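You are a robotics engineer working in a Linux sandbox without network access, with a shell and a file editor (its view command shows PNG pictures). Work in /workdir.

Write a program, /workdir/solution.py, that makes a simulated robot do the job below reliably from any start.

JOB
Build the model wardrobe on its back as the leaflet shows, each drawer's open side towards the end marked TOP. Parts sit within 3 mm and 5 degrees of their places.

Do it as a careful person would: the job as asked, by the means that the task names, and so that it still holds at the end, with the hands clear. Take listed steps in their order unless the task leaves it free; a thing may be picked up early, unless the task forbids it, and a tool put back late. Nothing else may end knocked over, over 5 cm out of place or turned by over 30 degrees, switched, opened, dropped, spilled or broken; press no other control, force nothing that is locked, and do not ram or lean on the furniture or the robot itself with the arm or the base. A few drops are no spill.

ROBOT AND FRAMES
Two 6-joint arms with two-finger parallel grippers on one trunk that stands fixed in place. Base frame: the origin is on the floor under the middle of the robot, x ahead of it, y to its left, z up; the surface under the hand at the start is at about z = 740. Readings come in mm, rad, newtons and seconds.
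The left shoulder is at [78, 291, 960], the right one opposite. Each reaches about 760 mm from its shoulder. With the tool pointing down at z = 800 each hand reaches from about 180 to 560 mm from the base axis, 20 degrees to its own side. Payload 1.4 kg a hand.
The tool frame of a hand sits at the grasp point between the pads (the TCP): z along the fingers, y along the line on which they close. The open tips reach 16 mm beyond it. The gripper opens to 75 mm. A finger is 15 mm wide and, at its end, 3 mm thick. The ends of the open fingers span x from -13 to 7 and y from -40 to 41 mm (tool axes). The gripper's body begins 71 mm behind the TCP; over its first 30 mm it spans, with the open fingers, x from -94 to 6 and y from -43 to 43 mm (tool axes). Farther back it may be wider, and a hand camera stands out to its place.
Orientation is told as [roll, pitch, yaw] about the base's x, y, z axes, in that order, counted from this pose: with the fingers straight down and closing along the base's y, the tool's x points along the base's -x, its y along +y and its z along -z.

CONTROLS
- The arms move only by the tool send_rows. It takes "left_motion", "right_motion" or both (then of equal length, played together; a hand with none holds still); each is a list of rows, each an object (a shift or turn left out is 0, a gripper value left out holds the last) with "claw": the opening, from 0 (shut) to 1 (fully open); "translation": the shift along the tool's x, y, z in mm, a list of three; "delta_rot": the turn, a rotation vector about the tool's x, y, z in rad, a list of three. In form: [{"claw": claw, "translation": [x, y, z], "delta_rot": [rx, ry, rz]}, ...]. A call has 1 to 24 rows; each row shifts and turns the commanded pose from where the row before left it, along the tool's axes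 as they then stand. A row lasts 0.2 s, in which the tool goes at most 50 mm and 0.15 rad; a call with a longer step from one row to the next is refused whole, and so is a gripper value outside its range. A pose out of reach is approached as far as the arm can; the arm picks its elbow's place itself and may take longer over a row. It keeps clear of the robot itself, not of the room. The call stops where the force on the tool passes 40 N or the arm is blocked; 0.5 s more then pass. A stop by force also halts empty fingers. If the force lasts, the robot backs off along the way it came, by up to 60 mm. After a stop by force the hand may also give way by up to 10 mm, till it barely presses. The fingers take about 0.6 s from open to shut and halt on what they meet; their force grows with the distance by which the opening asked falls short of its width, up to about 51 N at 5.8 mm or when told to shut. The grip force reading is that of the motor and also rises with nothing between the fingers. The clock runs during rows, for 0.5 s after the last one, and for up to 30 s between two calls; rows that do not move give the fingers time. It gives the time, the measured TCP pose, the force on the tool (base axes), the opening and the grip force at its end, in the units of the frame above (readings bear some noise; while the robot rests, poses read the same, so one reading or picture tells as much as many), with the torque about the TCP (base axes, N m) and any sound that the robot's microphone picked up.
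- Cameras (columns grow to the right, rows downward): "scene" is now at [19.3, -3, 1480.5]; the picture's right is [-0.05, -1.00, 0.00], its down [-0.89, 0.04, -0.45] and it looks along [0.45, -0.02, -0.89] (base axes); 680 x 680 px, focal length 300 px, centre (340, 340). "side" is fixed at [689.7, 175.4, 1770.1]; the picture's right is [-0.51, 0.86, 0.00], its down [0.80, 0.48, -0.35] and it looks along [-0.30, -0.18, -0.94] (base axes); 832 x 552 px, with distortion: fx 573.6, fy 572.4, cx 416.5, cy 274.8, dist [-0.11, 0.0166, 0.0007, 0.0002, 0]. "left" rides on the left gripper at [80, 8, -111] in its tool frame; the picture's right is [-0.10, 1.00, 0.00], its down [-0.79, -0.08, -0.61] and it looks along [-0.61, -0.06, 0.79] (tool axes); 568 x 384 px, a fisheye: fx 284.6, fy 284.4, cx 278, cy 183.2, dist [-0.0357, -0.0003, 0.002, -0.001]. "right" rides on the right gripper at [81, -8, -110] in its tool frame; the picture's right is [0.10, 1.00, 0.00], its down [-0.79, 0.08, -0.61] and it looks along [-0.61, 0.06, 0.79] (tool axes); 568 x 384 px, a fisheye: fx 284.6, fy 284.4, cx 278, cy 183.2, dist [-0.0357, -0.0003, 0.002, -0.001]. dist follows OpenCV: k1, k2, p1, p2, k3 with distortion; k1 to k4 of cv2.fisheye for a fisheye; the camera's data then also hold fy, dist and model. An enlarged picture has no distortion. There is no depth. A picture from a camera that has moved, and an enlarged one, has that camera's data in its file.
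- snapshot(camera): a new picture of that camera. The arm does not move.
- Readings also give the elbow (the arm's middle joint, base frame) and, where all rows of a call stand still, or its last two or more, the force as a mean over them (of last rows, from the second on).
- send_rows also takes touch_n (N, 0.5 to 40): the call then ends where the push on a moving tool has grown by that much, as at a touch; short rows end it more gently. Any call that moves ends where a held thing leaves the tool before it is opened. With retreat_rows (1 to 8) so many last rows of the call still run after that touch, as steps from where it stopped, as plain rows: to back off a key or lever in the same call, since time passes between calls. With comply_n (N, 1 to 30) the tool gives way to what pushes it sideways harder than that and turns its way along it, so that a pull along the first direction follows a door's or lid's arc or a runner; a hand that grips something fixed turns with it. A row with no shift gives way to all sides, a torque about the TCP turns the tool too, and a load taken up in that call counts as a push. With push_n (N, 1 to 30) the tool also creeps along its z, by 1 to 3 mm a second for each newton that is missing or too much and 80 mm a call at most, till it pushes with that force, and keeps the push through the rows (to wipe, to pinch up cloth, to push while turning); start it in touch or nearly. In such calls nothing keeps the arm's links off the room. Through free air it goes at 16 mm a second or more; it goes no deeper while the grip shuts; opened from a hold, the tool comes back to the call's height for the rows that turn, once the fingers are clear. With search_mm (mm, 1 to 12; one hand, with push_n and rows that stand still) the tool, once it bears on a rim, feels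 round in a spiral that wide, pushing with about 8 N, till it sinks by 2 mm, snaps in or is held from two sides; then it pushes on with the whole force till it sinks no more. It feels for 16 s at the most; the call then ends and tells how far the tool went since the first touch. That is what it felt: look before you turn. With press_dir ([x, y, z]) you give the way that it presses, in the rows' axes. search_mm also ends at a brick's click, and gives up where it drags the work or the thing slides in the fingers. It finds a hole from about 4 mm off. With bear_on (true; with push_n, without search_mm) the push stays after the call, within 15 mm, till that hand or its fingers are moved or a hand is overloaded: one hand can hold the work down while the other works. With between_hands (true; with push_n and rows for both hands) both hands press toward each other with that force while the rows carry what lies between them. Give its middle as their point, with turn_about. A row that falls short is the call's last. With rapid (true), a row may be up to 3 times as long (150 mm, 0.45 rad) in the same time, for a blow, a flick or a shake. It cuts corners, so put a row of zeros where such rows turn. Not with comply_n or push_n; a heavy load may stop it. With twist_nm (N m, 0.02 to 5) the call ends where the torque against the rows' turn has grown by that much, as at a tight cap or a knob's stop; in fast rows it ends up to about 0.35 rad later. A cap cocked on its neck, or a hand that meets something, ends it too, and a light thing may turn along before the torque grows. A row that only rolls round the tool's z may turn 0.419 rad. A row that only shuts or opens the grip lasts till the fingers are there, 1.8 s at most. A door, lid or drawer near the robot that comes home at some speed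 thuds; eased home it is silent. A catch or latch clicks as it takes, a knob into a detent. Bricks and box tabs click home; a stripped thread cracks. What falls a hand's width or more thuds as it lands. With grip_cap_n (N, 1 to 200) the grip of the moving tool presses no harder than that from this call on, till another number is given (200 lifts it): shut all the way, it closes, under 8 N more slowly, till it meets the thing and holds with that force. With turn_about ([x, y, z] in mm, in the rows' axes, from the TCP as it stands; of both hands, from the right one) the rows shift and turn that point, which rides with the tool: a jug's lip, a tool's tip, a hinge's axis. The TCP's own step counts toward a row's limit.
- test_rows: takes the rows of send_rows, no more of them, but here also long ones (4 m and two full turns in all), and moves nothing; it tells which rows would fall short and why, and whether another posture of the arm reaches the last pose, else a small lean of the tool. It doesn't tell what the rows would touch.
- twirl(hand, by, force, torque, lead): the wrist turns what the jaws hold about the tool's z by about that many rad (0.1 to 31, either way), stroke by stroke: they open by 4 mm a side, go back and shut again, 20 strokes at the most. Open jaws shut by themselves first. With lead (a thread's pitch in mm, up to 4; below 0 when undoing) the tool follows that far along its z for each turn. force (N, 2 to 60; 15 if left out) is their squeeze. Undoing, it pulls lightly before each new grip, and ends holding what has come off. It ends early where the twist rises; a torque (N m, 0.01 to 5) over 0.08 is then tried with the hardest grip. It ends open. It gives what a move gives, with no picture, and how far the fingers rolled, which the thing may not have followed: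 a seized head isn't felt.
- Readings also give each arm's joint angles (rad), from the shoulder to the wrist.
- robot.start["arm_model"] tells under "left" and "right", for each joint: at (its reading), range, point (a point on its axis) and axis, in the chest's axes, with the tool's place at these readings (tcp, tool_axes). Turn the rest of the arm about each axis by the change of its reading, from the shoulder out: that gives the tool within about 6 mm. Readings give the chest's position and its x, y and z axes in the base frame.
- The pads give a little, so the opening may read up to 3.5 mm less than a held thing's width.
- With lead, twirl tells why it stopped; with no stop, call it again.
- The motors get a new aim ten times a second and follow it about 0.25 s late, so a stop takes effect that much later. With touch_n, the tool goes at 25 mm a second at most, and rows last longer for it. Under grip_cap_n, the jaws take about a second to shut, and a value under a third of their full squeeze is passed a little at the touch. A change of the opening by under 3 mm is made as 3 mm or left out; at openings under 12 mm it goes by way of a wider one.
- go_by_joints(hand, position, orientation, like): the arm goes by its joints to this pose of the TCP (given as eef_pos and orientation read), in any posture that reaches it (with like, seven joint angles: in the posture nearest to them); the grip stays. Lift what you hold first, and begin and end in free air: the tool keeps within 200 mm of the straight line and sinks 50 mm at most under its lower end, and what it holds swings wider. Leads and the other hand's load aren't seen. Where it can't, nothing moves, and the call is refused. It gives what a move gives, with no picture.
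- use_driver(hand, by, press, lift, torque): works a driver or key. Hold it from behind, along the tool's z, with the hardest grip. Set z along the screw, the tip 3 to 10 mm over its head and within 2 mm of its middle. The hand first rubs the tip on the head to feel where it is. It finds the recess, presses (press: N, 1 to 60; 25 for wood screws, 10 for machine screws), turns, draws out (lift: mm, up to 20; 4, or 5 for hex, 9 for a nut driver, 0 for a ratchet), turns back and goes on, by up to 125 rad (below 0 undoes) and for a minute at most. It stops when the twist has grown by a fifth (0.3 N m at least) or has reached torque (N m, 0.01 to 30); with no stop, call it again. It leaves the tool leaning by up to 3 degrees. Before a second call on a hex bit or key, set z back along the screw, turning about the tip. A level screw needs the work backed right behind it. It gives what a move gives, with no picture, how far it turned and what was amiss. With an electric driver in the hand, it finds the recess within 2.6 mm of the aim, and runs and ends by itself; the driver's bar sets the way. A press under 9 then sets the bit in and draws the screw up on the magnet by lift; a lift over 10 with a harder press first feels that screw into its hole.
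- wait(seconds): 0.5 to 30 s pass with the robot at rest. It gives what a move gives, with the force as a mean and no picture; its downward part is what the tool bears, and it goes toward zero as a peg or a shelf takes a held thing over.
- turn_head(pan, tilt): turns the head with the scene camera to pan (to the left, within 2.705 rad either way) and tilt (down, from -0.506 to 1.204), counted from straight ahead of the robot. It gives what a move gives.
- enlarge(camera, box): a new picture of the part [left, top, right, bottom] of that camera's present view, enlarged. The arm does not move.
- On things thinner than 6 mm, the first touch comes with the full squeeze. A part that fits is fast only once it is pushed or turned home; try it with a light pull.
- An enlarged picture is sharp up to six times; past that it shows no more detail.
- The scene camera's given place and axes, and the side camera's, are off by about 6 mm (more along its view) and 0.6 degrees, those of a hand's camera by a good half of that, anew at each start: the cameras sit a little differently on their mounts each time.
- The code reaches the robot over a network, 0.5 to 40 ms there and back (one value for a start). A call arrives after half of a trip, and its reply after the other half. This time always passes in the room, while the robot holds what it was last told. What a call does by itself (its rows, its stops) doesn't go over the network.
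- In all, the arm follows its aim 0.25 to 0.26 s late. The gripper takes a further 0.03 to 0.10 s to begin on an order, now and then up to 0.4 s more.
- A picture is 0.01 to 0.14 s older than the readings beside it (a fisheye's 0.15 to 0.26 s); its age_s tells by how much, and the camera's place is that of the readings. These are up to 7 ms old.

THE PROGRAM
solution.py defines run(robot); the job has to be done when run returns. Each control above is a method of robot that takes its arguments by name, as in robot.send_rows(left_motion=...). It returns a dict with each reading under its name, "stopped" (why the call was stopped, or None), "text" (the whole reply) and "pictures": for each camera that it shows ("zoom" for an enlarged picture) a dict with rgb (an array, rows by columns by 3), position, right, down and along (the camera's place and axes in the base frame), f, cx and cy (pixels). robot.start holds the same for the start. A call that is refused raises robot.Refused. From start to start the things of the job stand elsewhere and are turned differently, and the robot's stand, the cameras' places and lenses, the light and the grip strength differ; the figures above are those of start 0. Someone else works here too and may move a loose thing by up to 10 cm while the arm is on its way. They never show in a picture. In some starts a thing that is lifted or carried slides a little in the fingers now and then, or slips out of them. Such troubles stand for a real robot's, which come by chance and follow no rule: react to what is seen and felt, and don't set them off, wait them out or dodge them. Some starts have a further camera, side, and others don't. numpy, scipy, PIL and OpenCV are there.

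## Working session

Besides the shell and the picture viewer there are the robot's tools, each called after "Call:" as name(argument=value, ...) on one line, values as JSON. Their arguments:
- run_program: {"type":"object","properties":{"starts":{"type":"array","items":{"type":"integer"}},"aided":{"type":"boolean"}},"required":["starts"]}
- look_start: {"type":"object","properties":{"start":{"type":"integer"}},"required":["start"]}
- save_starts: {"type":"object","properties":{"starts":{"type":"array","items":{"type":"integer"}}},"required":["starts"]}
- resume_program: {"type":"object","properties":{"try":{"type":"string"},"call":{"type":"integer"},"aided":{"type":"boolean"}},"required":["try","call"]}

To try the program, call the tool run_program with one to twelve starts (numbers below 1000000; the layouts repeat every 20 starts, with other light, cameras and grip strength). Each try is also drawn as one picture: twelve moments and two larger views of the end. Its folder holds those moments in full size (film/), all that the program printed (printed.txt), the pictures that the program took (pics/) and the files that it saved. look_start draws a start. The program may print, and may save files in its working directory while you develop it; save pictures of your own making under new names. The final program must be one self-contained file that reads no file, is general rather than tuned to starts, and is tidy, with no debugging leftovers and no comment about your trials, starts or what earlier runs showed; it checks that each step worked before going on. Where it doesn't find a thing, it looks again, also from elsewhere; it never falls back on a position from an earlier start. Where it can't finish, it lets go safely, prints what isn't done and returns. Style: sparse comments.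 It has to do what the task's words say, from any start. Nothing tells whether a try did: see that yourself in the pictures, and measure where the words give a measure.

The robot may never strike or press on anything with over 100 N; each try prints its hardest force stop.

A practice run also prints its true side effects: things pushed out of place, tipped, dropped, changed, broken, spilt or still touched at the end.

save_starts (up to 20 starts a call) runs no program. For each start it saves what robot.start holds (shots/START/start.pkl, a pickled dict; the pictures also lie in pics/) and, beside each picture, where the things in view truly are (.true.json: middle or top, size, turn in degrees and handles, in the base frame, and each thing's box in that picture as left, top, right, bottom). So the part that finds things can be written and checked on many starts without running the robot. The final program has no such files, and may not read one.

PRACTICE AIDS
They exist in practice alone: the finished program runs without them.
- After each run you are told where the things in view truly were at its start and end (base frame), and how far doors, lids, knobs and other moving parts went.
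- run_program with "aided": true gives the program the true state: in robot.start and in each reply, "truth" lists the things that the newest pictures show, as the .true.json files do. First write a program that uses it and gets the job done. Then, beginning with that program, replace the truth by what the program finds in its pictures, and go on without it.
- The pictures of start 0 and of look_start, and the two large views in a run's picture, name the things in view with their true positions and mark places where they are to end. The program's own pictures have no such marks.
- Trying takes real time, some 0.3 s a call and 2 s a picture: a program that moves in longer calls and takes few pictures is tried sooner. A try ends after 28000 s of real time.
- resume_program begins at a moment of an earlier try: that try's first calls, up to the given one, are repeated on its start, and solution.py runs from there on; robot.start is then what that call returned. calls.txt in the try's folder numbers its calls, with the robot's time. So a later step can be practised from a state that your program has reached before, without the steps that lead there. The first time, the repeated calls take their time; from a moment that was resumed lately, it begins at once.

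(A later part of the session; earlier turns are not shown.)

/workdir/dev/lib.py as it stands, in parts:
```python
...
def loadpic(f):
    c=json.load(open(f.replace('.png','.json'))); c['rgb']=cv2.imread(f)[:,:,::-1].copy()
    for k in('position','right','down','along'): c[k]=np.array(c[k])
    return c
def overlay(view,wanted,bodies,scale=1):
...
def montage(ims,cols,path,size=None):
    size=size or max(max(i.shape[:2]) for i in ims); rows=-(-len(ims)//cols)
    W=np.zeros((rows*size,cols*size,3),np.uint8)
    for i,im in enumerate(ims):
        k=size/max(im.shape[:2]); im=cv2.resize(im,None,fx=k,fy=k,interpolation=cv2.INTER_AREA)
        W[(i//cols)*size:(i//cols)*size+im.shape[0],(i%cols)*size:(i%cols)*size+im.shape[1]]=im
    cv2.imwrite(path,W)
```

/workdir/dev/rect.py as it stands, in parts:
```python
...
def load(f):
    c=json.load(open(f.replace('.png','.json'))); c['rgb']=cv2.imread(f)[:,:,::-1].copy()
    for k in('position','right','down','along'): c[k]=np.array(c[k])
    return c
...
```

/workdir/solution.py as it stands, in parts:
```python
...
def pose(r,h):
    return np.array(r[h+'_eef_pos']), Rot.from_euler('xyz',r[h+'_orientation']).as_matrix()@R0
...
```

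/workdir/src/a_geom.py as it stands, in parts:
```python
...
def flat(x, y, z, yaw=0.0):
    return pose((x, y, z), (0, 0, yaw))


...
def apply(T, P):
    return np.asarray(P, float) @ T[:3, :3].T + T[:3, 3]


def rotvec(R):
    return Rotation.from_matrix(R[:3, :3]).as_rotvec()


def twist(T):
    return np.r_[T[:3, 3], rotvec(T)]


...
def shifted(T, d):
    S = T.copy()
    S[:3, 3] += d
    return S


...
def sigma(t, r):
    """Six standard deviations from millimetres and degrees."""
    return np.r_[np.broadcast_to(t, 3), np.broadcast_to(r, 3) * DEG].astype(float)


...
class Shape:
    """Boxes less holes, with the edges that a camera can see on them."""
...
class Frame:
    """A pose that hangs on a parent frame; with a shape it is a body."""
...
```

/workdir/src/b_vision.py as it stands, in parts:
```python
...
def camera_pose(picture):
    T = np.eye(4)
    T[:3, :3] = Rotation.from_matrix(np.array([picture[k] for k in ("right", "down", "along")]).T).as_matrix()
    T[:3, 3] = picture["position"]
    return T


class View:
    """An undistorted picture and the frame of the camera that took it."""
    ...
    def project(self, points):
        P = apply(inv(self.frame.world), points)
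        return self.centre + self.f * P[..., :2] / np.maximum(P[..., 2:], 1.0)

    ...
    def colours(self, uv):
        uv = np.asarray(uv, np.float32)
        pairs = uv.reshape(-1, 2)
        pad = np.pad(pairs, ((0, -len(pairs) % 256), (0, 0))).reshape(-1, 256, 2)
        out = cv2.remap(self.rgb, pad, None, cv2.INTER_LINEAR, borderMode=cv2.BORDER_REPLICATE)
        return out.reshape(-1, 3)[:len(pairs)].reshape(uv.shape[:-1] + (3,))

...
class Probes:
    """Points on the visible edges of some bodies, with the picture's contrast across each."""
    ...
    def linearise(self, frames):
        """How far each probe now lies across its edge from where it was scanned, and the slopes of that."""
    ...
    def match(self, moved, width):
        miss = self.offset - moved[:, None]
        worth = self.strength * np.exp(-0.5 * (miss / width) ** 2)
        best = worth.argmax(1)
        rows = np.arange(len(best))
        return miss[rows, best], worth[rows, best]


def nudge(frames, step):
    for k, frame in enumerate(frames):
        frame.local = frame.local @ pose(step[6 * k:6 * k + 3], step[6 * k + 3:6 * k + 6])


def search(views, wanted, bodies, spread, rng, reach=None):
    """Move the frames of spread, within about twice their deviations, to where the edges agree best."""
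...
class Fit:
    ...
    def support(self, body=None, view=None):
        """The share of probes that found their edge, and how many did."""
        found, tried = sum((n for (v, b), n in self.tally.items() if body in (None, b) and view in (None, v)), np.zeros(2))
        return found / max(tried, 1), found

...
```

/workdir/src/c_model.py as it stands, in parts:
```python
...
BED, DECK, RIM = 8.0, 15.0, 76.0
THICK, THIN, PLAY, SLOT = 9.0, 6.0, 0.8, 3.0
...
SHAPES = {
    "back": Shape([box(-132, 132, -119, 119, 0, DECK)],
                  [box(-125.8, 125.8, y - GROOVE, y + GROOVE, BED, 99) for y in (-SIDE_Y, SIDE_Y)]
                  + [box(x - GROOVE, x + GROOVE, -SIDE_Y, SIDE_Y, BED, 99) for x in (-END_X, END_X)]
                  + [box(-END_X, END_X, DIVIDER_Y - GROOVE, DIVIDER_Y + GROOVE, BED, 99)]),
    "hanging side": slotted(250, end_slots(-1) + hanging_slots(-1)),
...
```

View /tmp/r.png

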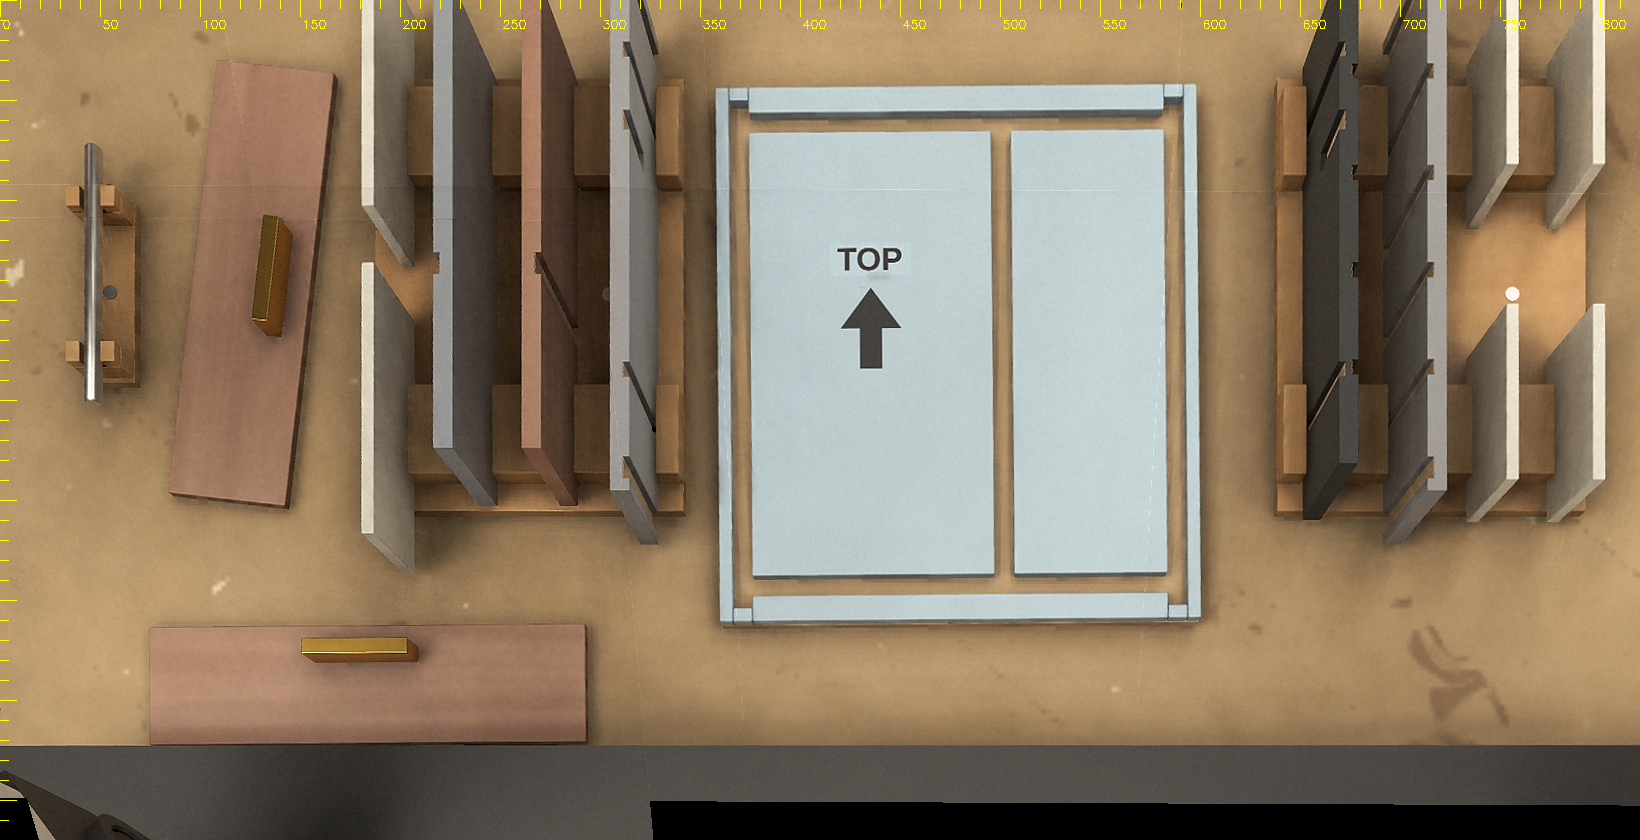

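```bash
cd /workdir && python3 - <<'EOF'
s=open('src/c_model.py').read()
s+='''

def rack(gaps):
    solids = [box(-108, 108, -77, 77, 0, BED)]
    solids += [box(s * 52, s * 96, -75, 75, BED, BED + 14) for s in (-1, 1)]
    return Shape(solids, [box(-200, 200, y - w / 2 - 0.5, y + w / 2 + 0.5, BED, 99) for y, w in gaps])


SHAPES["left rack"] = rack([(-60, THICK), (-20, THICK), (20, THICK), (60, THIN)])
SHAPES["right rack"] = rack([(60, THICK), (20, THICK), (-20, THIN), (-60, THIN)])
SHAPES["stand"] = Shape([box(-46, 46, -14, 14, 0, BED)] + [box(s * 33, s * 43, -12, 12, BED, 24) for s in (-1, 1)],
                        [box(-99, 99, -4.5, 4.5, 18, 99)])

FINGER = [(16, 6, -15, 4.5), (6, -4, -23, 6.5), (-4, -14, -32, 9), (-14, -24, -43, 12.5),
          (-24, -36, -56, 17), (-36, -48, -80, 22), (-48, -64, -95, 25)]


def gripper(gap, margin=0.0):
    solids = [box(x, 7, s * gap / 2, s * (gap / 2 + t), z0, z1) for z0, z1, x, t in FINGER for s in (-1, 1)]
    solids += [box(-95, 7, -50, 50, -85, -58), box(-74, -14, -30, 30, -200, -85)]
    return Shape([b + [[-margin], [margin]] for b in solids], drawn=False)
'''
open('src/c_model.py','w').write(s)
EOF
cat > dev/geo2.py <<'EOF'
exec(open('/workdir/dev/lib.py').read())
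rng=np.random.default_rng(0)
def mk(n,x,y,z,yaw=0): return Frame(flat(x,y,z,yaw*DEG),None,SHAPES[n],n)
B=[mk('back',381,-9,740),mk('hanging side',413,145,748),mk('drawer side',413,-225,748),mk('floor',413,185,748),mk('roof',413,225,748),mk('divider',413,-185,748),
 mk('long shelf',337,265,748),mk('long shelf',489,265,748)]+[mk('short shelf',x,y,748) for x in(340,486) for y in(-265,-305)]+[mk('rail',415,414,758),
 mk('drawer',367,-440,740,172),mk('drawer',606,-302,740,-42),mk('drawer',533,-402,740,132),mk('door',418,344,740,-6),mk('door',218,286,740,90),
 mk('left rack',413,205,740),mk('right rack',413,-245,740),mk('stand',415,414,740)]
R='/workdir/runs/005_start0/pics/'
pics=[loadpic(R+f'{n:03d}_zoom.png') for n in range(5,17)]
cam=Frame(camera_pose(pics[0])); T0=cam.local.copy()
views=[View(p,cam) for p in pics]
search([views[i] for i in (1,3,6,8,10)],B[:12],B,{cam:sigma(6,0.6)},rng)
f=Fit(views,B[:12],B,{cam:sigma(6,0.6)})
for b in B[16:18]: search(views,[b],B,{b:sigma((3,3,.1),(.1,.1,2))},rng)
f=Fit(views,B,B,{cam:sigma(6,0.6)}|{b:sigma((.5,.5,.1),(.2,.1,.5)) for b in B})
fs=sorted(glob.glob('/workdir/runs/006_start0/pics/*zoom.png'))
MOUNT={}
st=pickle.load(open('/workdir/shots/0/start.pkl','rb'))
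for h in('left','right'):
    T=np.eye(4);T[:3,:3]=Rotation.from_euler('xyz',st[h+'_orientation']).as_matrix()@np.diag([-1.,1,-1]);T[:3,3]=st[h+'_eef_pos']
    MOUNT[h]=inv(T)@camera_pose(st['pictures'][h])
groups=[];ims=[]
for g in range(13):
    ps=[loadpic(x) for x in fs[4*g:4*g+4]]; h='left' if g<7 else 'right'
    hand=Frame(camera_pose(ps[0])@inv(MOUNT[h]),None,gripper(75,3)); c=Frame(MOUNT[h],hand); T1=hand.local.copy()
    vs=[View(p,c) for p in ps]
    p=ps[0]; small=View(dict(p,rgb=cv2.resize(p['rgb'],None,fx=.5,fy=.5,interpolation=cv2.INTER_AREA),f=p['f']/2,cx=p['cx']/2,cy=p['cy']/2),c)
    t=time.time()
    search([small],B,B+[hand],{hand:sigma(5,2.5)},rng)
    search(vs[:1],B,B+[hand],{hand:sigma(2,0.7)},rng)
    f=Fit(vs,B,B+[hand],{hand:sigma(5,2.5)})
    d=np.r_[hand.local[:3,3]-T1[:3,3],rotvec(hand.local@inv(T1))/DEG]
    print(g,h,np.round(f.support(),2),d,round(time.time()-t,2)); groups.append((hand,vs)); ims.append(overlay(vs[0],B,B+[hand]))
montage(ims,5,'/tmp/o.png',320)
pickle.dump((B,cam,views,groups),open('/tmp/geo2.pkl','wb'))
EOF
python3 dev/geo2.py
```

```text
0 left [   0.98 1276.  ] [ 5.4  13.96 -3.12  3.69  3.01 -0.4 ] 0.36
1 left [   0.9 1154. ] [ 4.17 14.9  -5.65  3.79  3.19 -0.8 ] 0.24
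2 left [   0.82 1454.  ] [ 3.89 15.96 -1.63  3.39  2.7  -0.79] 0.26
3 left [   0.74 2252.  ] [ 1.06  6.83  2.34  0.77  3.59 -0.54] 0.33
4 left [  0.42 598.  ] [-0.69 -5.52 -1.36 -1.67  3.39 -0.4 ] 0.24
5 left [  0.5 541. ] [ 2.66 -5.46  5.11 -2.11  4.14 -0.38] 0.17
6 left [  0.42 367.  ] [ 0.97  3.7  -1.29 -1.12  3.9  -0.7 ] 0.19
7 right [   0.97 1327.  ] [ 3.31 -7.88  1.32 -2.38  1.96 -0.25] 0.25
8 right [   0.96 1588.  ] [ 3.37 -9.83  0.13 -2.52  1.98 -0.12] 0.27
9 right [   0.78 2023.  ] [ 2.78 -5.06  3.99 -0.51  2.41  0.1 ] 0.33
10 right [  0.52 689.  ] [ 1.27  5.29  2.43  0.    1.88 -0.08] 0.24
11 right [  0.51 498.  ] [4.83 2.91 4.96 0.32 2.08 0.07] 0.2
12 right [  0.59 452.  ] [ 0.37 -0.39  4.53  1.58  1.95  0.07] 0.16
```

```bash
cd /workdir && cat > dev/planes.py <<'EOF'
def planefit(views,B,extra,spread,prior,shapes,widths=(4,3,2,1.5,1,.8),ps=1.5):
    frames=list(spread); tie=1/np.concatenate(list(spread.values()))**2
    for sh in shapes:
        if not hasattr(sh,'orig'): sh.orig=[np.unique(sh.edges[:,:,a].round(3)) for a in range(3)]; sh.idx=np.stack([np.searchsorted(sh.orig[a],sh.edges[:,:,a].round(3)) for a in range(3)],-1); sh.bidx=np.stack([np.abs(sh.boxes[:,:,a,None]-sh.orig[a]).argmin(-1) for a in range(3)],-1); sh.cur=[o.copy() for o in sh.orig]
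    off={};n=6*len(frames)
    for sh in shapes:
        for a in range(3): off[sh,a]=n; n+=len(sh.orig[a])
    for w in widths:
        H=np.zeros((n,n));g=np.zeros(n); k=len(tie)
        H[range(k),range(k)]=tie; g[:k]=-tie*np.concatenate([twist(inv(prior[f])@f.local) for f in frames])
        for (sh,a),o in off.items():
            for i in range(len(sh.orig[a])):
                s=ps if not(a==2 and i==0) else 0.02
                H[o+i,o+i]=1/s**2; g[o+i]=(sh.orig[a][i]-sh.cur[a][i])/s**2
        for v in views:
            bodies=B+extra.get(v,[])
            p=Probes(v,B,bodies,3*w+2)
            if not len(p.local): continue
            moved,J0=p.linearise(frames); J=np.zeros((len(moved),n)); J[:,:k]=J0
            for b,rows in p.members.items():
                sh=b.shape
                if sh not in shapes: continue
                Jb=p.linearise([b])[1][rows,:3]; e=p.edge[rows]%1000
                for a in range(3):
                    same=sh.idx[e,0,a]==sh.idx[e,1,a]
                    J[rows[same],off[sh,a]+sh.idx[e[same],0,a]]=Jb[same,a]
            miss,worth=p.match(moved,w); wt=worth/(0.3**2+p.crowd*0.15**2)
            H+=J.T@(J*wt[:,None]); g+=J.T@(wt*miss)
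        d=np.linalg.solve(H,g); nudge(frames,d[:k])
        for (sh,a),o in off.items():
            sh.cur[a]=sh.cur[a]+d[o:o+len(sh.cur[a])]; sh.edges[:,:,a]=sh.cur[a][sh.idx[:,:,a]]; sh.boxes[:,:,a]=sh.cur[a][sh.bidx[:,:,a]]
            sh.hull=np.array([sh.boxes[:,0].min(0),sh.boxes[:,1].max(0)])
    sd=np.sqrt(np.diag(np.linalg.inv(H)))
    return off,sd
def report(B,shapes,off,sd):
    for sh in shapes:
        print([b.name for b in B if b.shape is sh][0])
        for a in range(3): print('  ','xyz'[a],' '.join(f'{c:.2f}'+('?' if sd[off[sh,a]+i]>0.7 else '') for i,c in enumerate(sh.cur[a])))
EOF
cat > dev/geo3.py <<'EOF'
exec(open('/workdir/dev/lib.py').read()); exec(open('/workdir/dev/planes.py').read())
B,cam,views,groups=pickle.load(open('/tmp/geo2.pkl','rb'))
truth=[(381,-9,740,0),(413,145,748,0),(413,-225,748,0),(413,185,748,0),(413,225,748,0),(413,-185,748,0),(337,265,748,0),(489,265,748,0)]+[(x,y,748,0) for x in(340,486) for y in(-265,-305)]+[(415,414,758,0),(367,-440,740,172),(606,-302,740,-42),(533,-402,740,132),(418,344,740,-6),(218,286,740,90),(413,205,740,0),(413,-245,740,0),(415,414,740,0)]
prior={b:flat(*t[:3],t[3]*DEG) for b,t in zip(B,truth)}
spread={b:sigma((.3,.15,.03),(.05,.01,.1)) for b in B}
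for i in(0,13,14,15): spread[B[i]]=sigma((.4,.4,.03),(.01,.01,.5))
for i in(16,17): spread[B[i]]=sigma((5,5,.03),(.01,.01,3))
for i in(18,19,20): spread[B[i]]=sigma((.01,.01,.01),(.01,.01,.01))
spread[B[12]]=sigma((.4,.4,1),(.01,.1,.5))
spread[cam]=sigma(6,1); prior[cam]=cam.local.copy(); extra={}
for hand,vs in groups:
    spread[hand]=sigma(5,2); prior[hand]=hand.local.copy(); views=views+vs
    for v in vs: extra[v]=[hand]
shapes=list({b.shape:1 for b in B if b.name!='rail'})
planefit(views,B,extra,spread,prior,[s for s in shapes if s in [b.shape for b in B[13:]]],widths=(8,6,5,4,3),ps=3)
off,sd=planefit(views,B,extra,spread,prior,shapes,widths=(3,2,2,1.5,1,1,.8),ps=2)
report(B,shapes,off,sd)
for b in B: print(b.name,twist(b.local)*[1,1,1,57.3,57.3,57.3])
montage([overlay(groups[g][1][k],B,B+[groups[g][0]]) for g,k in((4,0),(5,0),(6,0),(10,0),(11,2),(12,2))],3,'/tmp/o.png',500)
EOF
time python3 dev/geo3.py
```

```text
back
   x -132.40 -126.30 -120.21 -110.00 109.16 119.23 125.35 131.56
   y -118.92 -112.66 -102.57 -27.07 -16.94 102.65 112.68 119.01
   z 0.03 8.00? 14.35
hanging side
   x -125.36 -119.84 -109.96 -73.81 -66.97 38.35 47.37 71.50 78.24 109.55 119.43 124.83
   y -4.20 -1.21 4.65
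   z -0.00 7.00? 36.86 67.84
drawer side
   x -125.32 -119.95 -110.17 -72.73 -66.02 -28.75 -22.04 15.26 21.92 61.40 68.05 109.38 119.13 124.55
   y -4.90 1.14 3.99
   z -0.01 13.72 67.88
floor
   x -106.02 -27.21 -17.37 105.44
   y -4.11 -1.25 4.72
   z -0.00 67.82
roof
   x -106.03 -27.31 -17.37 105.56
   y -4.05 1.93 4.75
   z -0.01 67.78
divider
   x -112.99 -73.69 -72.93 -66.84 -65.77 -28.94 -21.83 15.44 22.10 38.28 47.33 61.46 68.20 71.45 78.33 112.38
   y -4.79 -1.94 0.92 3.98
   z -0.01 8.41? 35.36 67.78
long shelf
   x -63.14 62.44
   y -2.36 3.25
   z 0.04 52.73
short shelf
   x -41.10 40.37
   y -3.47 2.28
   z -0.01 52.42
drawer
   x -37.48 -33.55 -15.72 16.10 34.00 37.68
   y -17.69 -15.50? -3.24 4.22 18.77
   z 0.04 2.99 52.39 58.01 72.04
door
   x -109.40? -25.93? 26.13? 109.90?
   y -30.73? -20.68? -13.13? 28.94?
   z -0.01 3.19 17.42
left rack
   x -108.36 -95.05 -51.55 51.26 94.89 107.87
   y -76.78 -76.59 -64.35 -53.88 -25.47 -15.01 14.72 25.00? 56.76 63.50? 77.24 77.45
   z -0.02 7.36 20.98
right rack
   x -108.40 -95.27 -51.64 51.01 94.48 107.75
   y -77.59 -77.61 -63.44 -56.13 -25.12 -16.03 15.22 25.39 54.99 65.37 76.47 76.63
   z -0.03 7.09 21.15
stand
   x -45.20 -43.17 -33.46 32.97 42.69 44.82
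   y -10.03 -9.98 -3.26 7.03 13.77 13.80
   z -0.02 5.37 17.97 23.71
back [380.86  -8.99 740.07   0.03   0.     0.47]
hanging side [412.94 145.   748.     0.07   0.    -0.  ]
drawer side [ 412.92 -225.01  747.98   -0.02    0.      0.03]
floor [412.97 185.   748.     0.09  -0.    -0.02]
roof [412.97 225.01 747.99  -0.03   0.01  -0.01]
divider [ 412.95 -185.01  747.98   -0.01   -0.01   -0.02]
long shelf [336.82 265.01 748.06  -0.04   0.    -0.04]
long shelf [489.16 265.   748.03   0.01  -0.    -0.03]
short shelf [ 339.87 -264.95  748.04    0.05   -0.     -0.03]
short shelf [ 339.93 -305.08  747.99   -0.01   -0.     -0.01]
short shelf [ 486.04 -264.97  748.01    0.      0.     -0.02]
short shelf [ 486.14 -305.01  747.94   -0.     -0.     -0.05]
rail [415.02 415.09 757.83  -0.     0.12   0.01]
drawer [ 367.04 -440.83  740.06   -0.01    0.01  172.47]
drawer [ 606.2  -302.67  740.01    0.     -0.    -42.24]
drawer [ 533.54 -402.04  740.02   -0.01   -0.01  132.53]
door [420.45 345.71 739.94   0.01  -0.01  -6.7 ]
door [217.42 288.12 740.03   0.     0.    90.41]
left rack [413.   205.   740.     0.01   0.     0.01]
right rack [ 413.   -245.    739.99    0.01    0.     -0.  ]
stand [415.   414.   740.     0.     0.    -0.01]
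real	0m20.008s
user	0m35.390s
sys	0m0.852s
```

View /tmp/o.png

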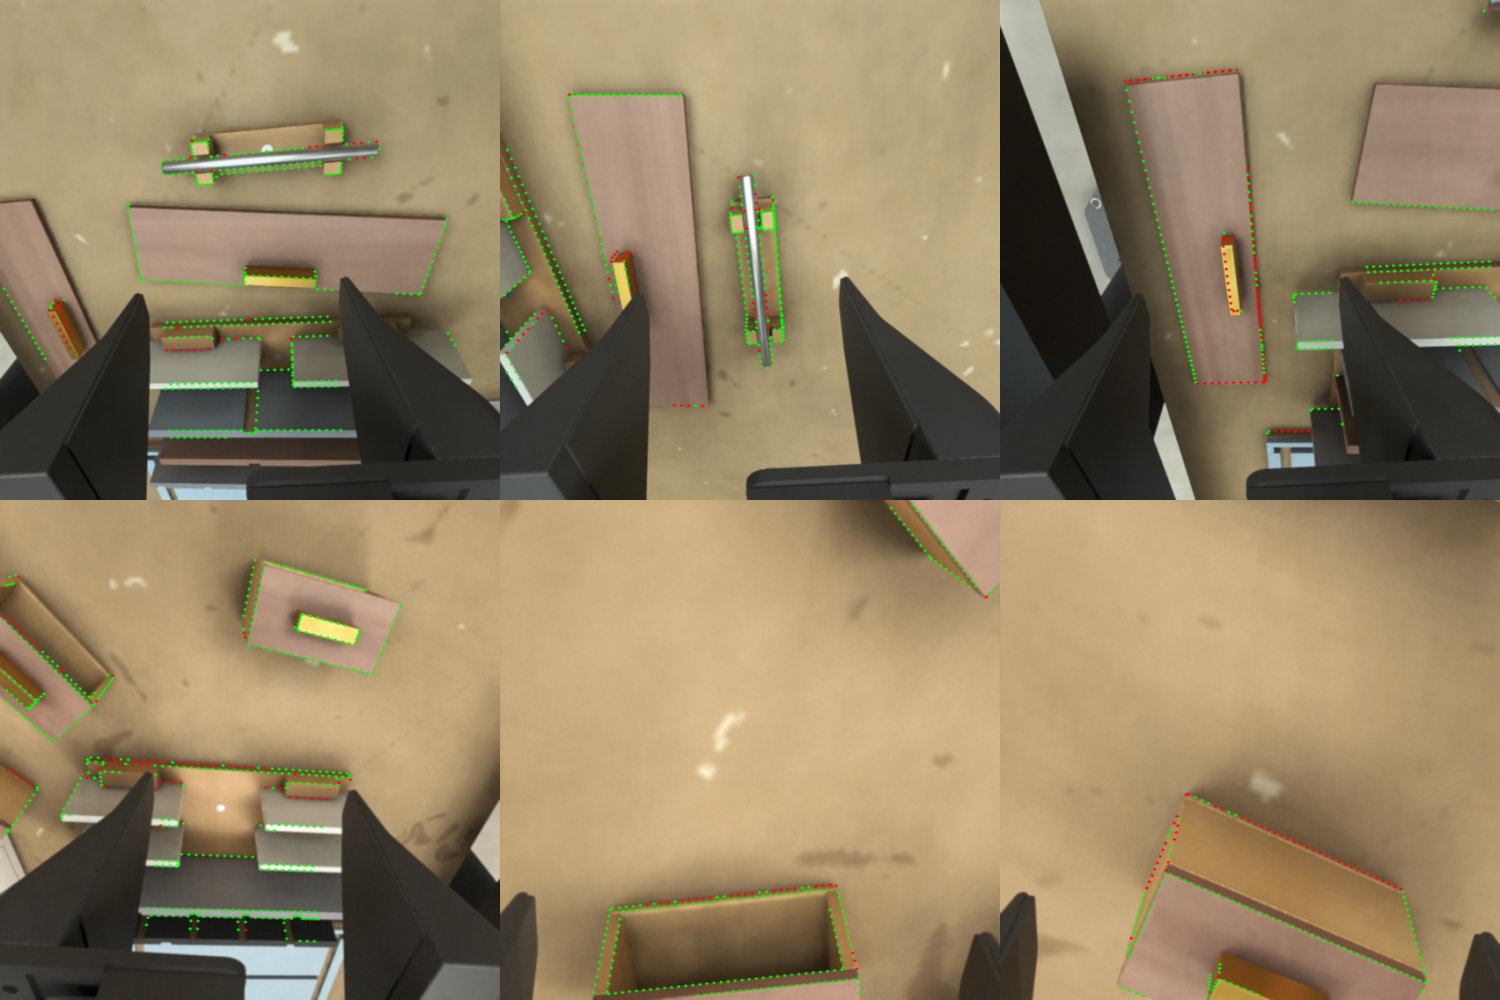

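```bash
cd /workdir && cat > /tmp/a.py <<'EOF'
exec(open('/workdir/dev/lib.py').read())
sys.path.insert(0,'/workdir/dev'); from kin0 import Kin
B,cam,views,groups=pickle.load(open('/tmp/geo2.pkl','rb'))
st=pickle.load(open('/workdir/shots/0/start.pkl','rb'))
K={h:Kin(st['arm_model'][h]) for h in('left','right')}
import re
L=[l for l in open('runs/006_start0/printed.txt') if ' q [' in l]
for g,(hand,vs) in enumerate(groups):
    h='left' if g<7 else 'right'; q=np.array(eval(re.search(r'q (\[.*?\])',L[g]).group(1)))
    T=hand.local; q2,e=K[h].ik(T[:3,3],T[:3,:3],q)
    print(h,q,np.degrees(q2-q),round(e,2))
for h in K: print(h,K[h].p,K[h].a,K[h].tcp)
# doors
def rectify(v,T,x0,x1,y0,y1,z,s):
    g=np.stack(np.meshgrid(np.arange(x0*s,x1*s)/s,np.arange(y1*s,y0*s,-1)/s),-1)
    P=apply(T,np.concatenate([g,np.full(g.shape[:2]+(1,),z)],-1)); return v.colours(v.project(P))
ims=[rectify(views[11],B[17].local,-120,120,-36,36,4,5),rectify(groups[4][1][0],B[16].local,-120,120,-36,36,4,5),rectify(groups[6][1][0],B[17].local,-120,120,-36,36,4,5)]
cv2.imwrite('/tmp/r.png',np.vstack(ims)[:,:,::-1])
EOF
python3 /tmp/a.py
```

```text
left [ 0.74  0.74  1.02  1.25  1.45 -0.81] [-1.6   4.94 -7.74  7.84  0.56 -2.01] 0.0
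left [ 0.73  0.74  1.34  0.84  1.32 -0.81] [-1.58  4.05 -6.03  7.55  0.33 -2.58] 0.0
left [0.73 0.7  1.33 1.13 1.58 0.72] [-1.54  2.92 -3.88  5.15  0.84 -2.33] 0.0
left [0.26 0.51 1.41 1.24 1.58 0.26] [-1.    3.6  -5.2   5.32 -0.1  -1.6 ] 0.0
left [-0.15  0.36  1.73  1.06  1.58 -1.72] [ 0.28  2.97 -4.06  4.72 -1.12 -0.27] 0.0
left [-0.31  0.51  1.69  0.93  1.57 -0.33] [ 0.61  4.   -6.67  7.28 -0.77  0.19] 0.0
left [ 0.07 -0.22  2.47  0.88  1.57 -1.48] [-2.22  4.33 -3.13  2.84 -1.16 -2.98] 0.0
right [ 0.69  0.65  1.16  1.2   1.45 -0.86] [-0.8   3.27 -5.67  5.41  0.52 -0.66] 0.0
right [ 0.7   0.67  1.41  0.82  1.32 -0.85] [-0.97  2.49 -4.57  5.35  0.41 -0.98] 0.0
right [0.21 0.49 1.43 1.23 1.57 0.2 ] [-0.79  2.75 -4.64  4.29 -0.05 -0.88] 0.0
right [-0.15  0.34  1.67  1.14  1.57 -1.72] [ 1.16  1.89 -3.12  3.09  0.11  1.19] 0.0
right [-0.27  0.81  1.07  1.25  1.57 -0.81] [ 0.62  4.01 -7.93  6.06  0.21  0.51] 0.0
right [-0.45  0.3   1.88  0.97  1.57  0.94] [-0.22  1.71 -2.97  3.77 -0.58 -0.32] 0.0
left [[  60.   300.   919.1]
 [  77.9  291.2  960. ]
 [ 107.6  276.7 1221.9]
 [ 333.1  166.2 1244.8]
 [ 369.3  148.5 1171.2]
 [ 334.   165.4 1135.5]] [[ 0.    0.   -1.  ]
 [ 0.44  0.9   0.  ]
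 [ 0.44  0.9   0.  ]
 [ 0.44  0.9   0.  ]
 [ 0.9  -0.44  0.01]
 [-0.01  0.01  1.  ]] [ 290.7  163.7 1004.3]
right [[  60.  -300.   919.1]
 [  78.4 -307.9  960. ]
 [ 104.2 -319.1 1222.5]
 [ 335.3 -418.7 1240.3]
 [ 371.9 -434.5 1166.6]
 [ 335.8 -418.9 1131. ]] [[ 0.    0.    1.  ]
 [ 0.4   0.92  0.  ]
 [ 0.4   0.92  0.  ]
 [ 0.4   0.92  0.  ]
 [-0.92  0.4  -0.01]
 [ 0.   -0.   -1.  ]] [ 292.4 -419.1  999.8][ WARN:0@1.480] global loadsave.cpp:1063 imwrite_ Unsupported depth image for selected encoder is fallbacked to CV_8U.
```

View /tmp/r.png

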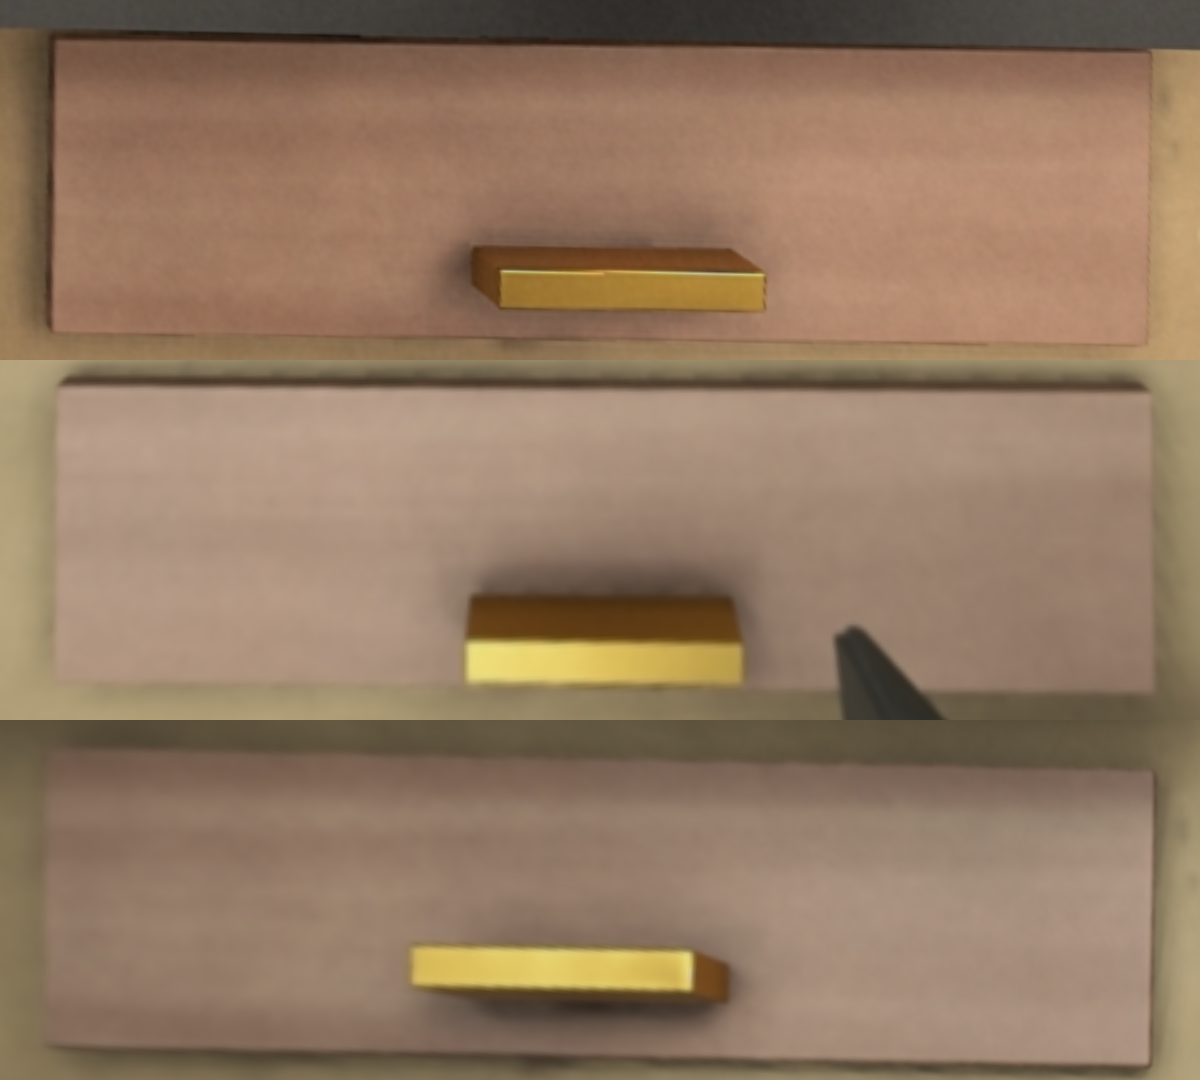

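```bash
cd /workdir && cat > src/c_model.py <<'EOF'


# ---------------------------------------------------------------- the kit

TABLE = 740.0
BED, DECK, RIM, SHELF_HEIGHT = 8.0, 14.5, 75.9, 52.6
THICK, THIN, PLAY, SLOT = 8.85, 5.7, 1.05, 3.0
SIDE_Y, END_X, DIVIDER_Y = 107.63, 114.68, -22.0
LONG_X, SHORT_X, RAIL_X, RAIL_Z = (-70.1, 75.1), (-69.05, -25.05, 19.05, 65.1), 43.1, 44.0


def slotted(length, slots):
    holes = [box(x - (w + PLAY) / 2, x + (w + PLAY) / 2, s * (THICK / 2 - SLOT), s * THICK, z - BED, RIM)
             for x, w, s, z in slots]
    return Shape([box(-length / 2, length / 2, -THICK / 2, THICK / 2, 0, RIM - BED)], holes)


def shelf(length):
    return Shape([box(-length / 2, length / 2, -THIN / 2, THIN / 2, 0, SHELF_HEIGHT)])


def hanging_slots(side):
    return [(x, THIN, side, DECK) for x in LONG_X] + [(RAIL_X, 8.0, side, RAIL_Z)]


def drawer_slots(side):
    return [(x, THIN, side, DECK) for x in SHORT_X]


def end_slots(side):
    return [(x, THICK, side, 0) for x in (-END_X, END_X)]


def rack(gaps):
    solids = [box(-108, 108, -77, 77, 0, 7.5)] + [box(s * 51.4, s * 94.9, -77, 77, 7.5, 21.1) for s in (-1, 1)]
    return Shape(solids, [box(-200, 200, y - w / 2 - 0.6, y + w / 2 + 0.6, 7.5, 99) for y, w in gaps])


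GROOVE = 5.05
SHAPES = {
    "back": Shape([box(-132, 132, -119, 119, 0, DECK)],
                  [box(-125.8, 125.8, y - GROOVE, y + GROOVE, BED, 99) for y in (-SIDE_Y, SIDE_Y)]
                  + [box(x - GROOVE, x + GROOVE, -SIDE_Y, SIDE_Y, BED, 99) for x in (-END_X, END_X)]
                  + [box(-END_X, END_X, DIVIDER_Y - GROOVE, DIVIDER_Y + GROOVE, BED, 99)]),
    "hanging side": slotted(250, end_slots(-1) + hanging_slots(-1)),
    "drawer side": slotted(250, end_slots(1) + drawer_slots(1)),
    "floor": slotted(211.5, [(DIVIDER_Y, THICK, -1, 0)]),
    "roof": slotted(211.5, [(DIVIDER_Y, THICK, 1, 0)]),
    "divider": slotted(225.4, hanging_slots(1) + drawer_slots(-1)),
    "rail": Rod(125.6, 4.0),
    "long shelf": shelf(125.6),
    "short shelf": shelf(81.5),
    "drawer": Shape([box(-37.55, 37.55, -18.25, 18.25, 0, 58.2), box(-15.9, 15.9, -3.75, 3.75, 58.2, 72.2)],
                    [box(-33.8, 33.8, -15.0, 99, 3, 52.6)]),
    "door": Shape([box(-109.65, 109.65, -29.9, 29.9, 0, 3.8), box(-26, 26, -21.2, -13.7, 3.8, 17.8)]),
    "left rack": rack([(-60, THICK), (-20, THICK), (20, THICK), (60, THIN)]),
    "right rack": rack([(60, THICK), (20, THICK), (-20, THIN), (-60, THIN)]),
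    "stand": Shape([box(-45, 45, -12, 12, 0, 5.4)] + [box(s * 33.2, s * 43, -12, 12, 5.4, 23.7) for s in (-1, 1)],
                   [box(-99, 99, -5, 5, 18, 99)]),
}

# Slices of a finger: from z, to z, farthest x, thickness.
FINGER = [(16, 6, -15, 4.5), (6, -4, -23, 6.5), (-4, -14, -32, 9), (-14, -24, -43, 12.5),
          (-24, -36, -56, 17), (-36, -48, -80, 22), (-48, -64, -95, 25)]


def gripper(gap, margin=0.0):
    solids = [box(x, 7, s * gap / 2, s * (gap / 2 + t), z0, z1) for z0, z1, x, t in FINGER for s in (-1, 1)]
    solids += [box(-95, 7, -50, 50, -85, -58), box(-74, -14, -30, 30, -200, -85)]
    return Shape([b + [[-margin], [margin]] for b in solids], drawn=False)
EOF
cat > src/d_kin.py <<'EOF'


# ---------------------------------------------------------------- arms

DOWN = np.diag([-1.0, 1.0, -1.0, 1.0])
JOINTS = [0, 1, 3, 4, 5, 6]


def tool_pose(reading, side):
    T = np.eye(4)
    T[:3, :3] = Rotation.from_euler("xyz", reading[side + "_orientation"]).as_matrix()
    T[:3, 3] = reading[side + "_eef_pos"]
    return T @ DOWN


class Linkage:
    """Closed-form kinematics. Its angles are: swing, shoulder, elbow, wrist pitch, wrist side and roll."""

    def __init__(self, start, side):
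        model = start["arm_model"][side]
        point = np.array(model["point"])[JOINTS] + start["chest position"]
        axis = np.array(model["axis"])[JOINTS]
        tool = np.eye(4)
        tool[:3, :3] = Rotation.from_matrix(np.array(model["tool_axes"]).T).as_matrix()
        tool[:3, 3] = np.array(model["tcp"]) + start["chest position"]
        wrist = point[5] + axis[5] * ((point[4] - point[5]) @ axis[5])
        self.base = np.r_[point[0, :2], point[1, 2]]
        self.step = np.linalg.norm(point[1] - self.base)
        self.upper, self.fore, self.drop = np.linalg.norm(np.diff([*point[1:4], wrist], axis=0), axis=1)
        self.wrist = apply(inv(tool), wrist)
        at = self.angles(tool)
        sign = np.sign(np.sum(self.jacobian(at)[3:].T * axis, axis=1))
        span = np.array(model["range"])[JOINTS] - np.array(model["at"])[JOINTS, None]
        self.limits = np.sort(at[:, None] + sign[:, None] * span, axis=1)
        self.limits[2, 0] = 0.0

    def angles(self, T):
        """The joint angles of a tool pose; an elbow angle below 0 tells how far it is out of reach."""
        w = T[:3, :3] @ self.wrist + T[:3, 3] - self.base
        swing = np.arctan2(w[1], w[0])
        c, s = np.cos(swing), np.sin(swing)
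        M = np.array([[c, s, 0], [-s, c, 0], [0, 0, 1]]) @ T[:3, :3] @ DOWN[:3, :3]
        pitch, side, roll = np.arctan2(M[0, 2], M[2, 2]), -np.arcsin(M[1, 2]), np.arctan2(M[1, 0], M[1, 1])
        r = np.hypot(w[0], w[1]) - self.step + self.drop * np.sin(pitch)
        h = w[2] + self.drop * np.cos(pitch)
        bend = (r * r + h * h - self.upper ** 2 - self.fore ** 2) / (2 * self.upper * self.fore)
        elbow = np.arccos(max(bend, -1)) if bend < 1 else 1 - bend
        shoulder = -np.arctan2(h, r) - np.arctan2(self.fore * np.sin(elbow), self.upper + self.fore * np.cos(elbow))
        return np.array([swing, shoulder, elbow, pitch - shoulder - elbow, side, roll])

    def frames(self, q):
        out = [flat(*self.base, q[0])]
        for reach, turn in (((self.step, 0, 0), (0, q[1], 0)), ((self.upper, 0, 0), (0, q[2], 0)),
                            ((self.fore, 0, 0), (0, q[3], 0)), ((0, 0, -self.drop), (q[4], 0, 0)),
                            ((0, 0, 0), (0, 0, q[5]))):
            out.append(out[-1] @ pose(reach, turn))
        return out + [out[-1] @ DOWN @ pose(-self.wrist)]

    def tool(self, q):
        return self.frames(q)[-1]

    def jacobian(self, q):
        *joints, tool = self.frames(q)
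        axes = np.array([F[:3, k] for F, k in zip(joints, (2, 1, 1, 1, 0, 2))])
        return np.r_[np.cross(axes, [tool[:3, 3] - F[:3, 3] for F in joints]).T, axes.T]

    def room(self, T):
        """How many radians the tightest joint has left at a pose."""
        q = self.angles(T)
        left = np.minimum(q - self.limits[:, 0], self.limits[:, 1] - q)
        left[2] -= 0.3
        return left.min()
EOF
cat > dev/build.sh <<'EOF'
#!/bin/bash
# usage: build.sh [extra files]
cd /workdir; cat src/*.py "$@" > solution.py; python3 -c "import ast;ast.parse(open('/workdir/solution.py').read())" && wc -l solution.py
EOF
chmod +x dev/build.sh
cat > /tmp/a.py <<'EOF'
exec(open('/workdir/dev/lib.py').read())
for s in (0,8):
  st=pickle.load(open(f'/workdir/shots/{s}/start.pkl','rb'))
  for h in('left','right'):
    K=Linkage(st,h); T=tool_pose(st,h); q=K.angles(T)
    print(K.base,K.step,K.upper,K.fore,K.drop,K.wrist,q,twist(inv(T)@K.tool(q)),K.limits.T.round(2).tolist())
K={h:Linkage(st,h) for h in('left','right')}
def grip(s,z,flip,lean): return flat(s,0,z,flip*np.pi)@pose(r=(0,-lean*DEG,0))@DOWN
def opts(name,h,A,Bs,L,top,lift):
    out=[]
    for B in Bs:
      for flip in(0,1):
        for lean in range(-30,36,5):
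          for s in np.arange(-L,L+1,10):
            G=grip(s,top,flip,lean)
            m=min(K[h].room(shifted(X@G,(0,0,dz))) for X,dz in((A,0),(A,70),(B,0),(B,lift)))
            if m>0.08: out.append((abs(lean)+abs(s)/3+max(0,0.3-m)*60,flip,lean,s,round(m,2)))
    print(' ',name,h,[tuple(np.round(o[1:],2).tolist()) for o in sorted(out)[:2]],len(out))
for rx in(413,463):
 for px,th in((340,0),(340,-10),(340,-90),(420,0)):
  print(rx,px,th); P=flat(px,-20,740,th*DEG)
  for h in K:
    for name,y,x0,dest,L,sym in(('hang',145,0,(0,107.6,8,0),80,0),('dside',-225,0,(0,-107.6,8,0),80,0),('floor',185,0,(-114.7,0,8,90),70,0),('roof',225,0,(114.7,0,8,90),70,0),('div',-185,0,(0,-22,8,0),70,0),('long',265,76,(75,43,14,90),30,1),('short',-305,73,(65,-65,14,90),10,1)):
        if (y>0)!=(h=='left'): continue
        opts(name,h,flat(rx+x0,y,748),[P@flat(*dest[:3],(dest[3]+180*k)*DEG) for k in range(1+sym)],L,66 if not sym else 50,75)
EOF
python3 /tmp/a.py
```

```text
[ 60. 300. 960.] 19.946177578674074 263.9771770437741 252.1604846124785 74.02647977354717 [ -43.99    0.05 -166.26] [-0.46 -1.44  1.35  0.08 -0.01  0.45] [ 0. -0.  0. -0.  0. -0.] [[-3.02, -3.11, 0.0, -2.87, -1.54, -2.06], [2.58, 0.49, 2.81, 0.21, 1.54, 2.06]]
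[  60. -300.  960.] 20.02423531623617 264.0025189273769 252.27804105787726 73.9084381652646 [ -44.03    0.06 -166.38] [-0.41 -1.46  1.39  0.07  0.    0.4 ] [-0.  0.  0. -0.  0. -0.] [[-2.58, -3.11, 0.0, -2.87, -1.54, -2.06], [3.02, 0.49, 2.81, 0.21, 1.54, 2.06]]
[ 60.  300.  960.1] 20.039211561336426 264.04298892415216 252.2265053478718 74.0116227580724 [ -44.06    0.04 -166.28] [ 0.73 -1.51  1.53 -0.03  0.01 -0.73] [ 0. -0.  0. -0. -0.  0.] [[-3.02, -3.11, 0.0, -2.87, -1.54, -2.06], [2.58, 0.49, 2.81, 0.21, 1.54, 2.06]]
[  60.  -300.   960.1] 20.053179299053795 263.94882079675966 252.20668111689665 73.9659086301997 [ -44.01   -0.02 -166.31] [-0.42 -1.47  1.57 -0.1  -0.01  0.42] [ 0.  0. -0. -0.  0.  0.] [[-2.58, -3.11, 0.0, -2.87, -1.54, -2.06], [3.02, 0.49, 2.81, 0.21, 1.54, 2.06]]
413 340 0
  hang left [(0.0, 0.0, 0.0, 0.39), (0.0, 0.0, -10.0, 0.42)] 169
  floor left [] 0
  roof left [] 0
  long left [(0.0, 0.0, 0.0, 0.23), (0.0, 5.0, 0.0, 0.33)] 61
  dside right [(0.0, 0.0, 0.0, 0.45), (0.0, 0.0, -10.0, 0.47)] 179
  div right [(0.0, 0.0, 0.0, 0.41), (0.0, 0.0, -10.0, 0.42)] 154
  short right [(0.0, 0.0, 0.0, 0.31), (0.0, 0.0, -10.0, 0.34)] 26
413 340 -10
  hang left [(0.0, 0.0, 0.0, 0.39), (0.0, 0.0, -10.0, 0.42)] 169
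  floor left [] 0
  roof left [(0.0, 0.0, 30.0, 0.08), (0.0, -5.0, 20.0, 0.09)] 17
  long left [(0.0, 5.0, 0.0, 0.28), (0.0, 0.0, 0.0, 0.19)] 66
  dside right [(0.0, 0.0, 0.0, 0.45), (0.0, 0.0, -10.0, 0.47)] 179
  div right [(0.0, 0.0, 0.0, 0.42), (0.0, 0.0, -10.0, 0.44)] 154
  short right [(0.0, 0.0, 0.0, 0.31), (0.0, 0.0, -10.0, 0.34)] 26
413 340 -90
  hang left [(0.0, 20.0, 0.0, 0.36), (0.0, 15.0, -10.0, 0.27)] 85
  floor left [(0.0, 0.0, 0.0, 0.43), (0.0, 0.0, -10.0, 0.45)] 154
  roof left [(0.0, 25.0, 0.0, 0.28), (0.0, 25.0, -10.0, 0.33)] 55
  long left [(0.0, 20.0, 0.0, 0.32), (0.0, 15.0, -20.0, 0.3)] 33
  dside right [] 0
  div right [] 0
  short right [(0.0, 0.0, 0.0, 0.31), (0.0, 0.0, -10.0, 0.34)] 26
413 420 0
  hang left [(0.0, 0.0, 0.0, 0.28), (0.0, 0.0, -10.0, 0.31)] 151
  floor left [] 0
  roof left [] 0
  long left [(0.0, 25.0, 0.0, 0.34), (0.0, 20.0, -10.0, 0.25)] 28
  dside right [(0.0, 0.0, 0.0, 0.34), (0.0, 0.0, -10.0, 0.36)] 161
  div right [(0.0, 5.0, 0.0, 0.32), (0.0, 0.0, 0.0, 0.18)] 119
  short right [(0.0, 10.0, 0.0, 0.3), (0.0, 5.0, 0.0, 0.21)] 29
463 340 0
  hang left [(0.0, 0.0, 0.0, 0.23), (0.0, 0.0, -10.0, 0.27)] 139
  floor left [] 0
  roof left [] 0
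  long left [(0.0, 10.0, 0.0, 0.38), (0.0, 5.0, -10.0, 0.25)] 47
  dside right [(0.0, 0.0, 0.0, 0.31), (0.0, 0.0, -10.0, 0.34)] 151
  div right [(0.0, 0.0, 0.0, 0.28), (0.0, 0.0, -10.0, 0.32)] 129
  short right [(0.0, 5.0, -10.0, 0.29), (0.0, 10.0, 0.0, 0.43)] 20
463 340 -10
  hang left [(0.0, 0.0, 0.0, 0.23), (0.0, 0.0, -10.0, 0.27)] 139
  floor left [] 0
  roof left [(0.0, 0.0, 30.0, 0.08), (0.0, 0.0, 40.0, 0.1)] 4
  long left [(0.0, 10.0, 0.0, 0.36), (0.0, 5.0, -10.0, 0.25)] 47
  dside right [(0.0, 0.0, 0.0, 0.31), (0.0, 0.0, -10.0, 0.34)] 151
  div right [(0.0, 0.0, 0.0, 0.28), (0.0, 0.0, -10.0, 0.32)] 129
  short right [(0.0, 5.0, -10.0, 0.29), (0.0, 10.0, 0.0, 0.43)] 20
463 340 -90
  hang left [(0.0, 20.0, 0.0, 0.36), (0.0, 15.0, -10.0, 0.27)] 85
  floor left [(0.0, 0.0, 0.0, 0.28), (0.0, 0.0, -10.0, 0.32)] 129
  roof left [(0.0, 25.0, 0.0, 0.28), (0.0, 25.0, -10.0, 0.33)] 55
  long left [(0.0, 20.0, 0.0, 0.32), (0.0, 15.0, -20.0, 0.3)] 33
  dside right [] 0
  div right [] 0
  short right [(0.0, 5.0, -10.0, 0.29), (0.0, 10.0, 0.0, 0.43)] 20
463 420 0
  hang left [(0.0, 0.0, 0.0, 0.23), (0.0, 0.0, -10.0, 0.27)] 139
  floor left [] 0
  roof left [] 0
  long left [(0.0, 25.0, 0.0, 0.34), (0.0, 20.0, -10.0, 0.25)] 28
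  dside right [(0.0, 0.0, 0.0, 0.31), (0.0, 0.0, -10.0, 0.34)] 151
  div right [(0.0, 5.0, 0.0, 0.32), (0.0, 0.0, 0.0, 0.18)] 119
  short right [(0.0, 10.0, 0.0, 0.3), (0.0, 5.0, -10.0, 0.24)] 20
```

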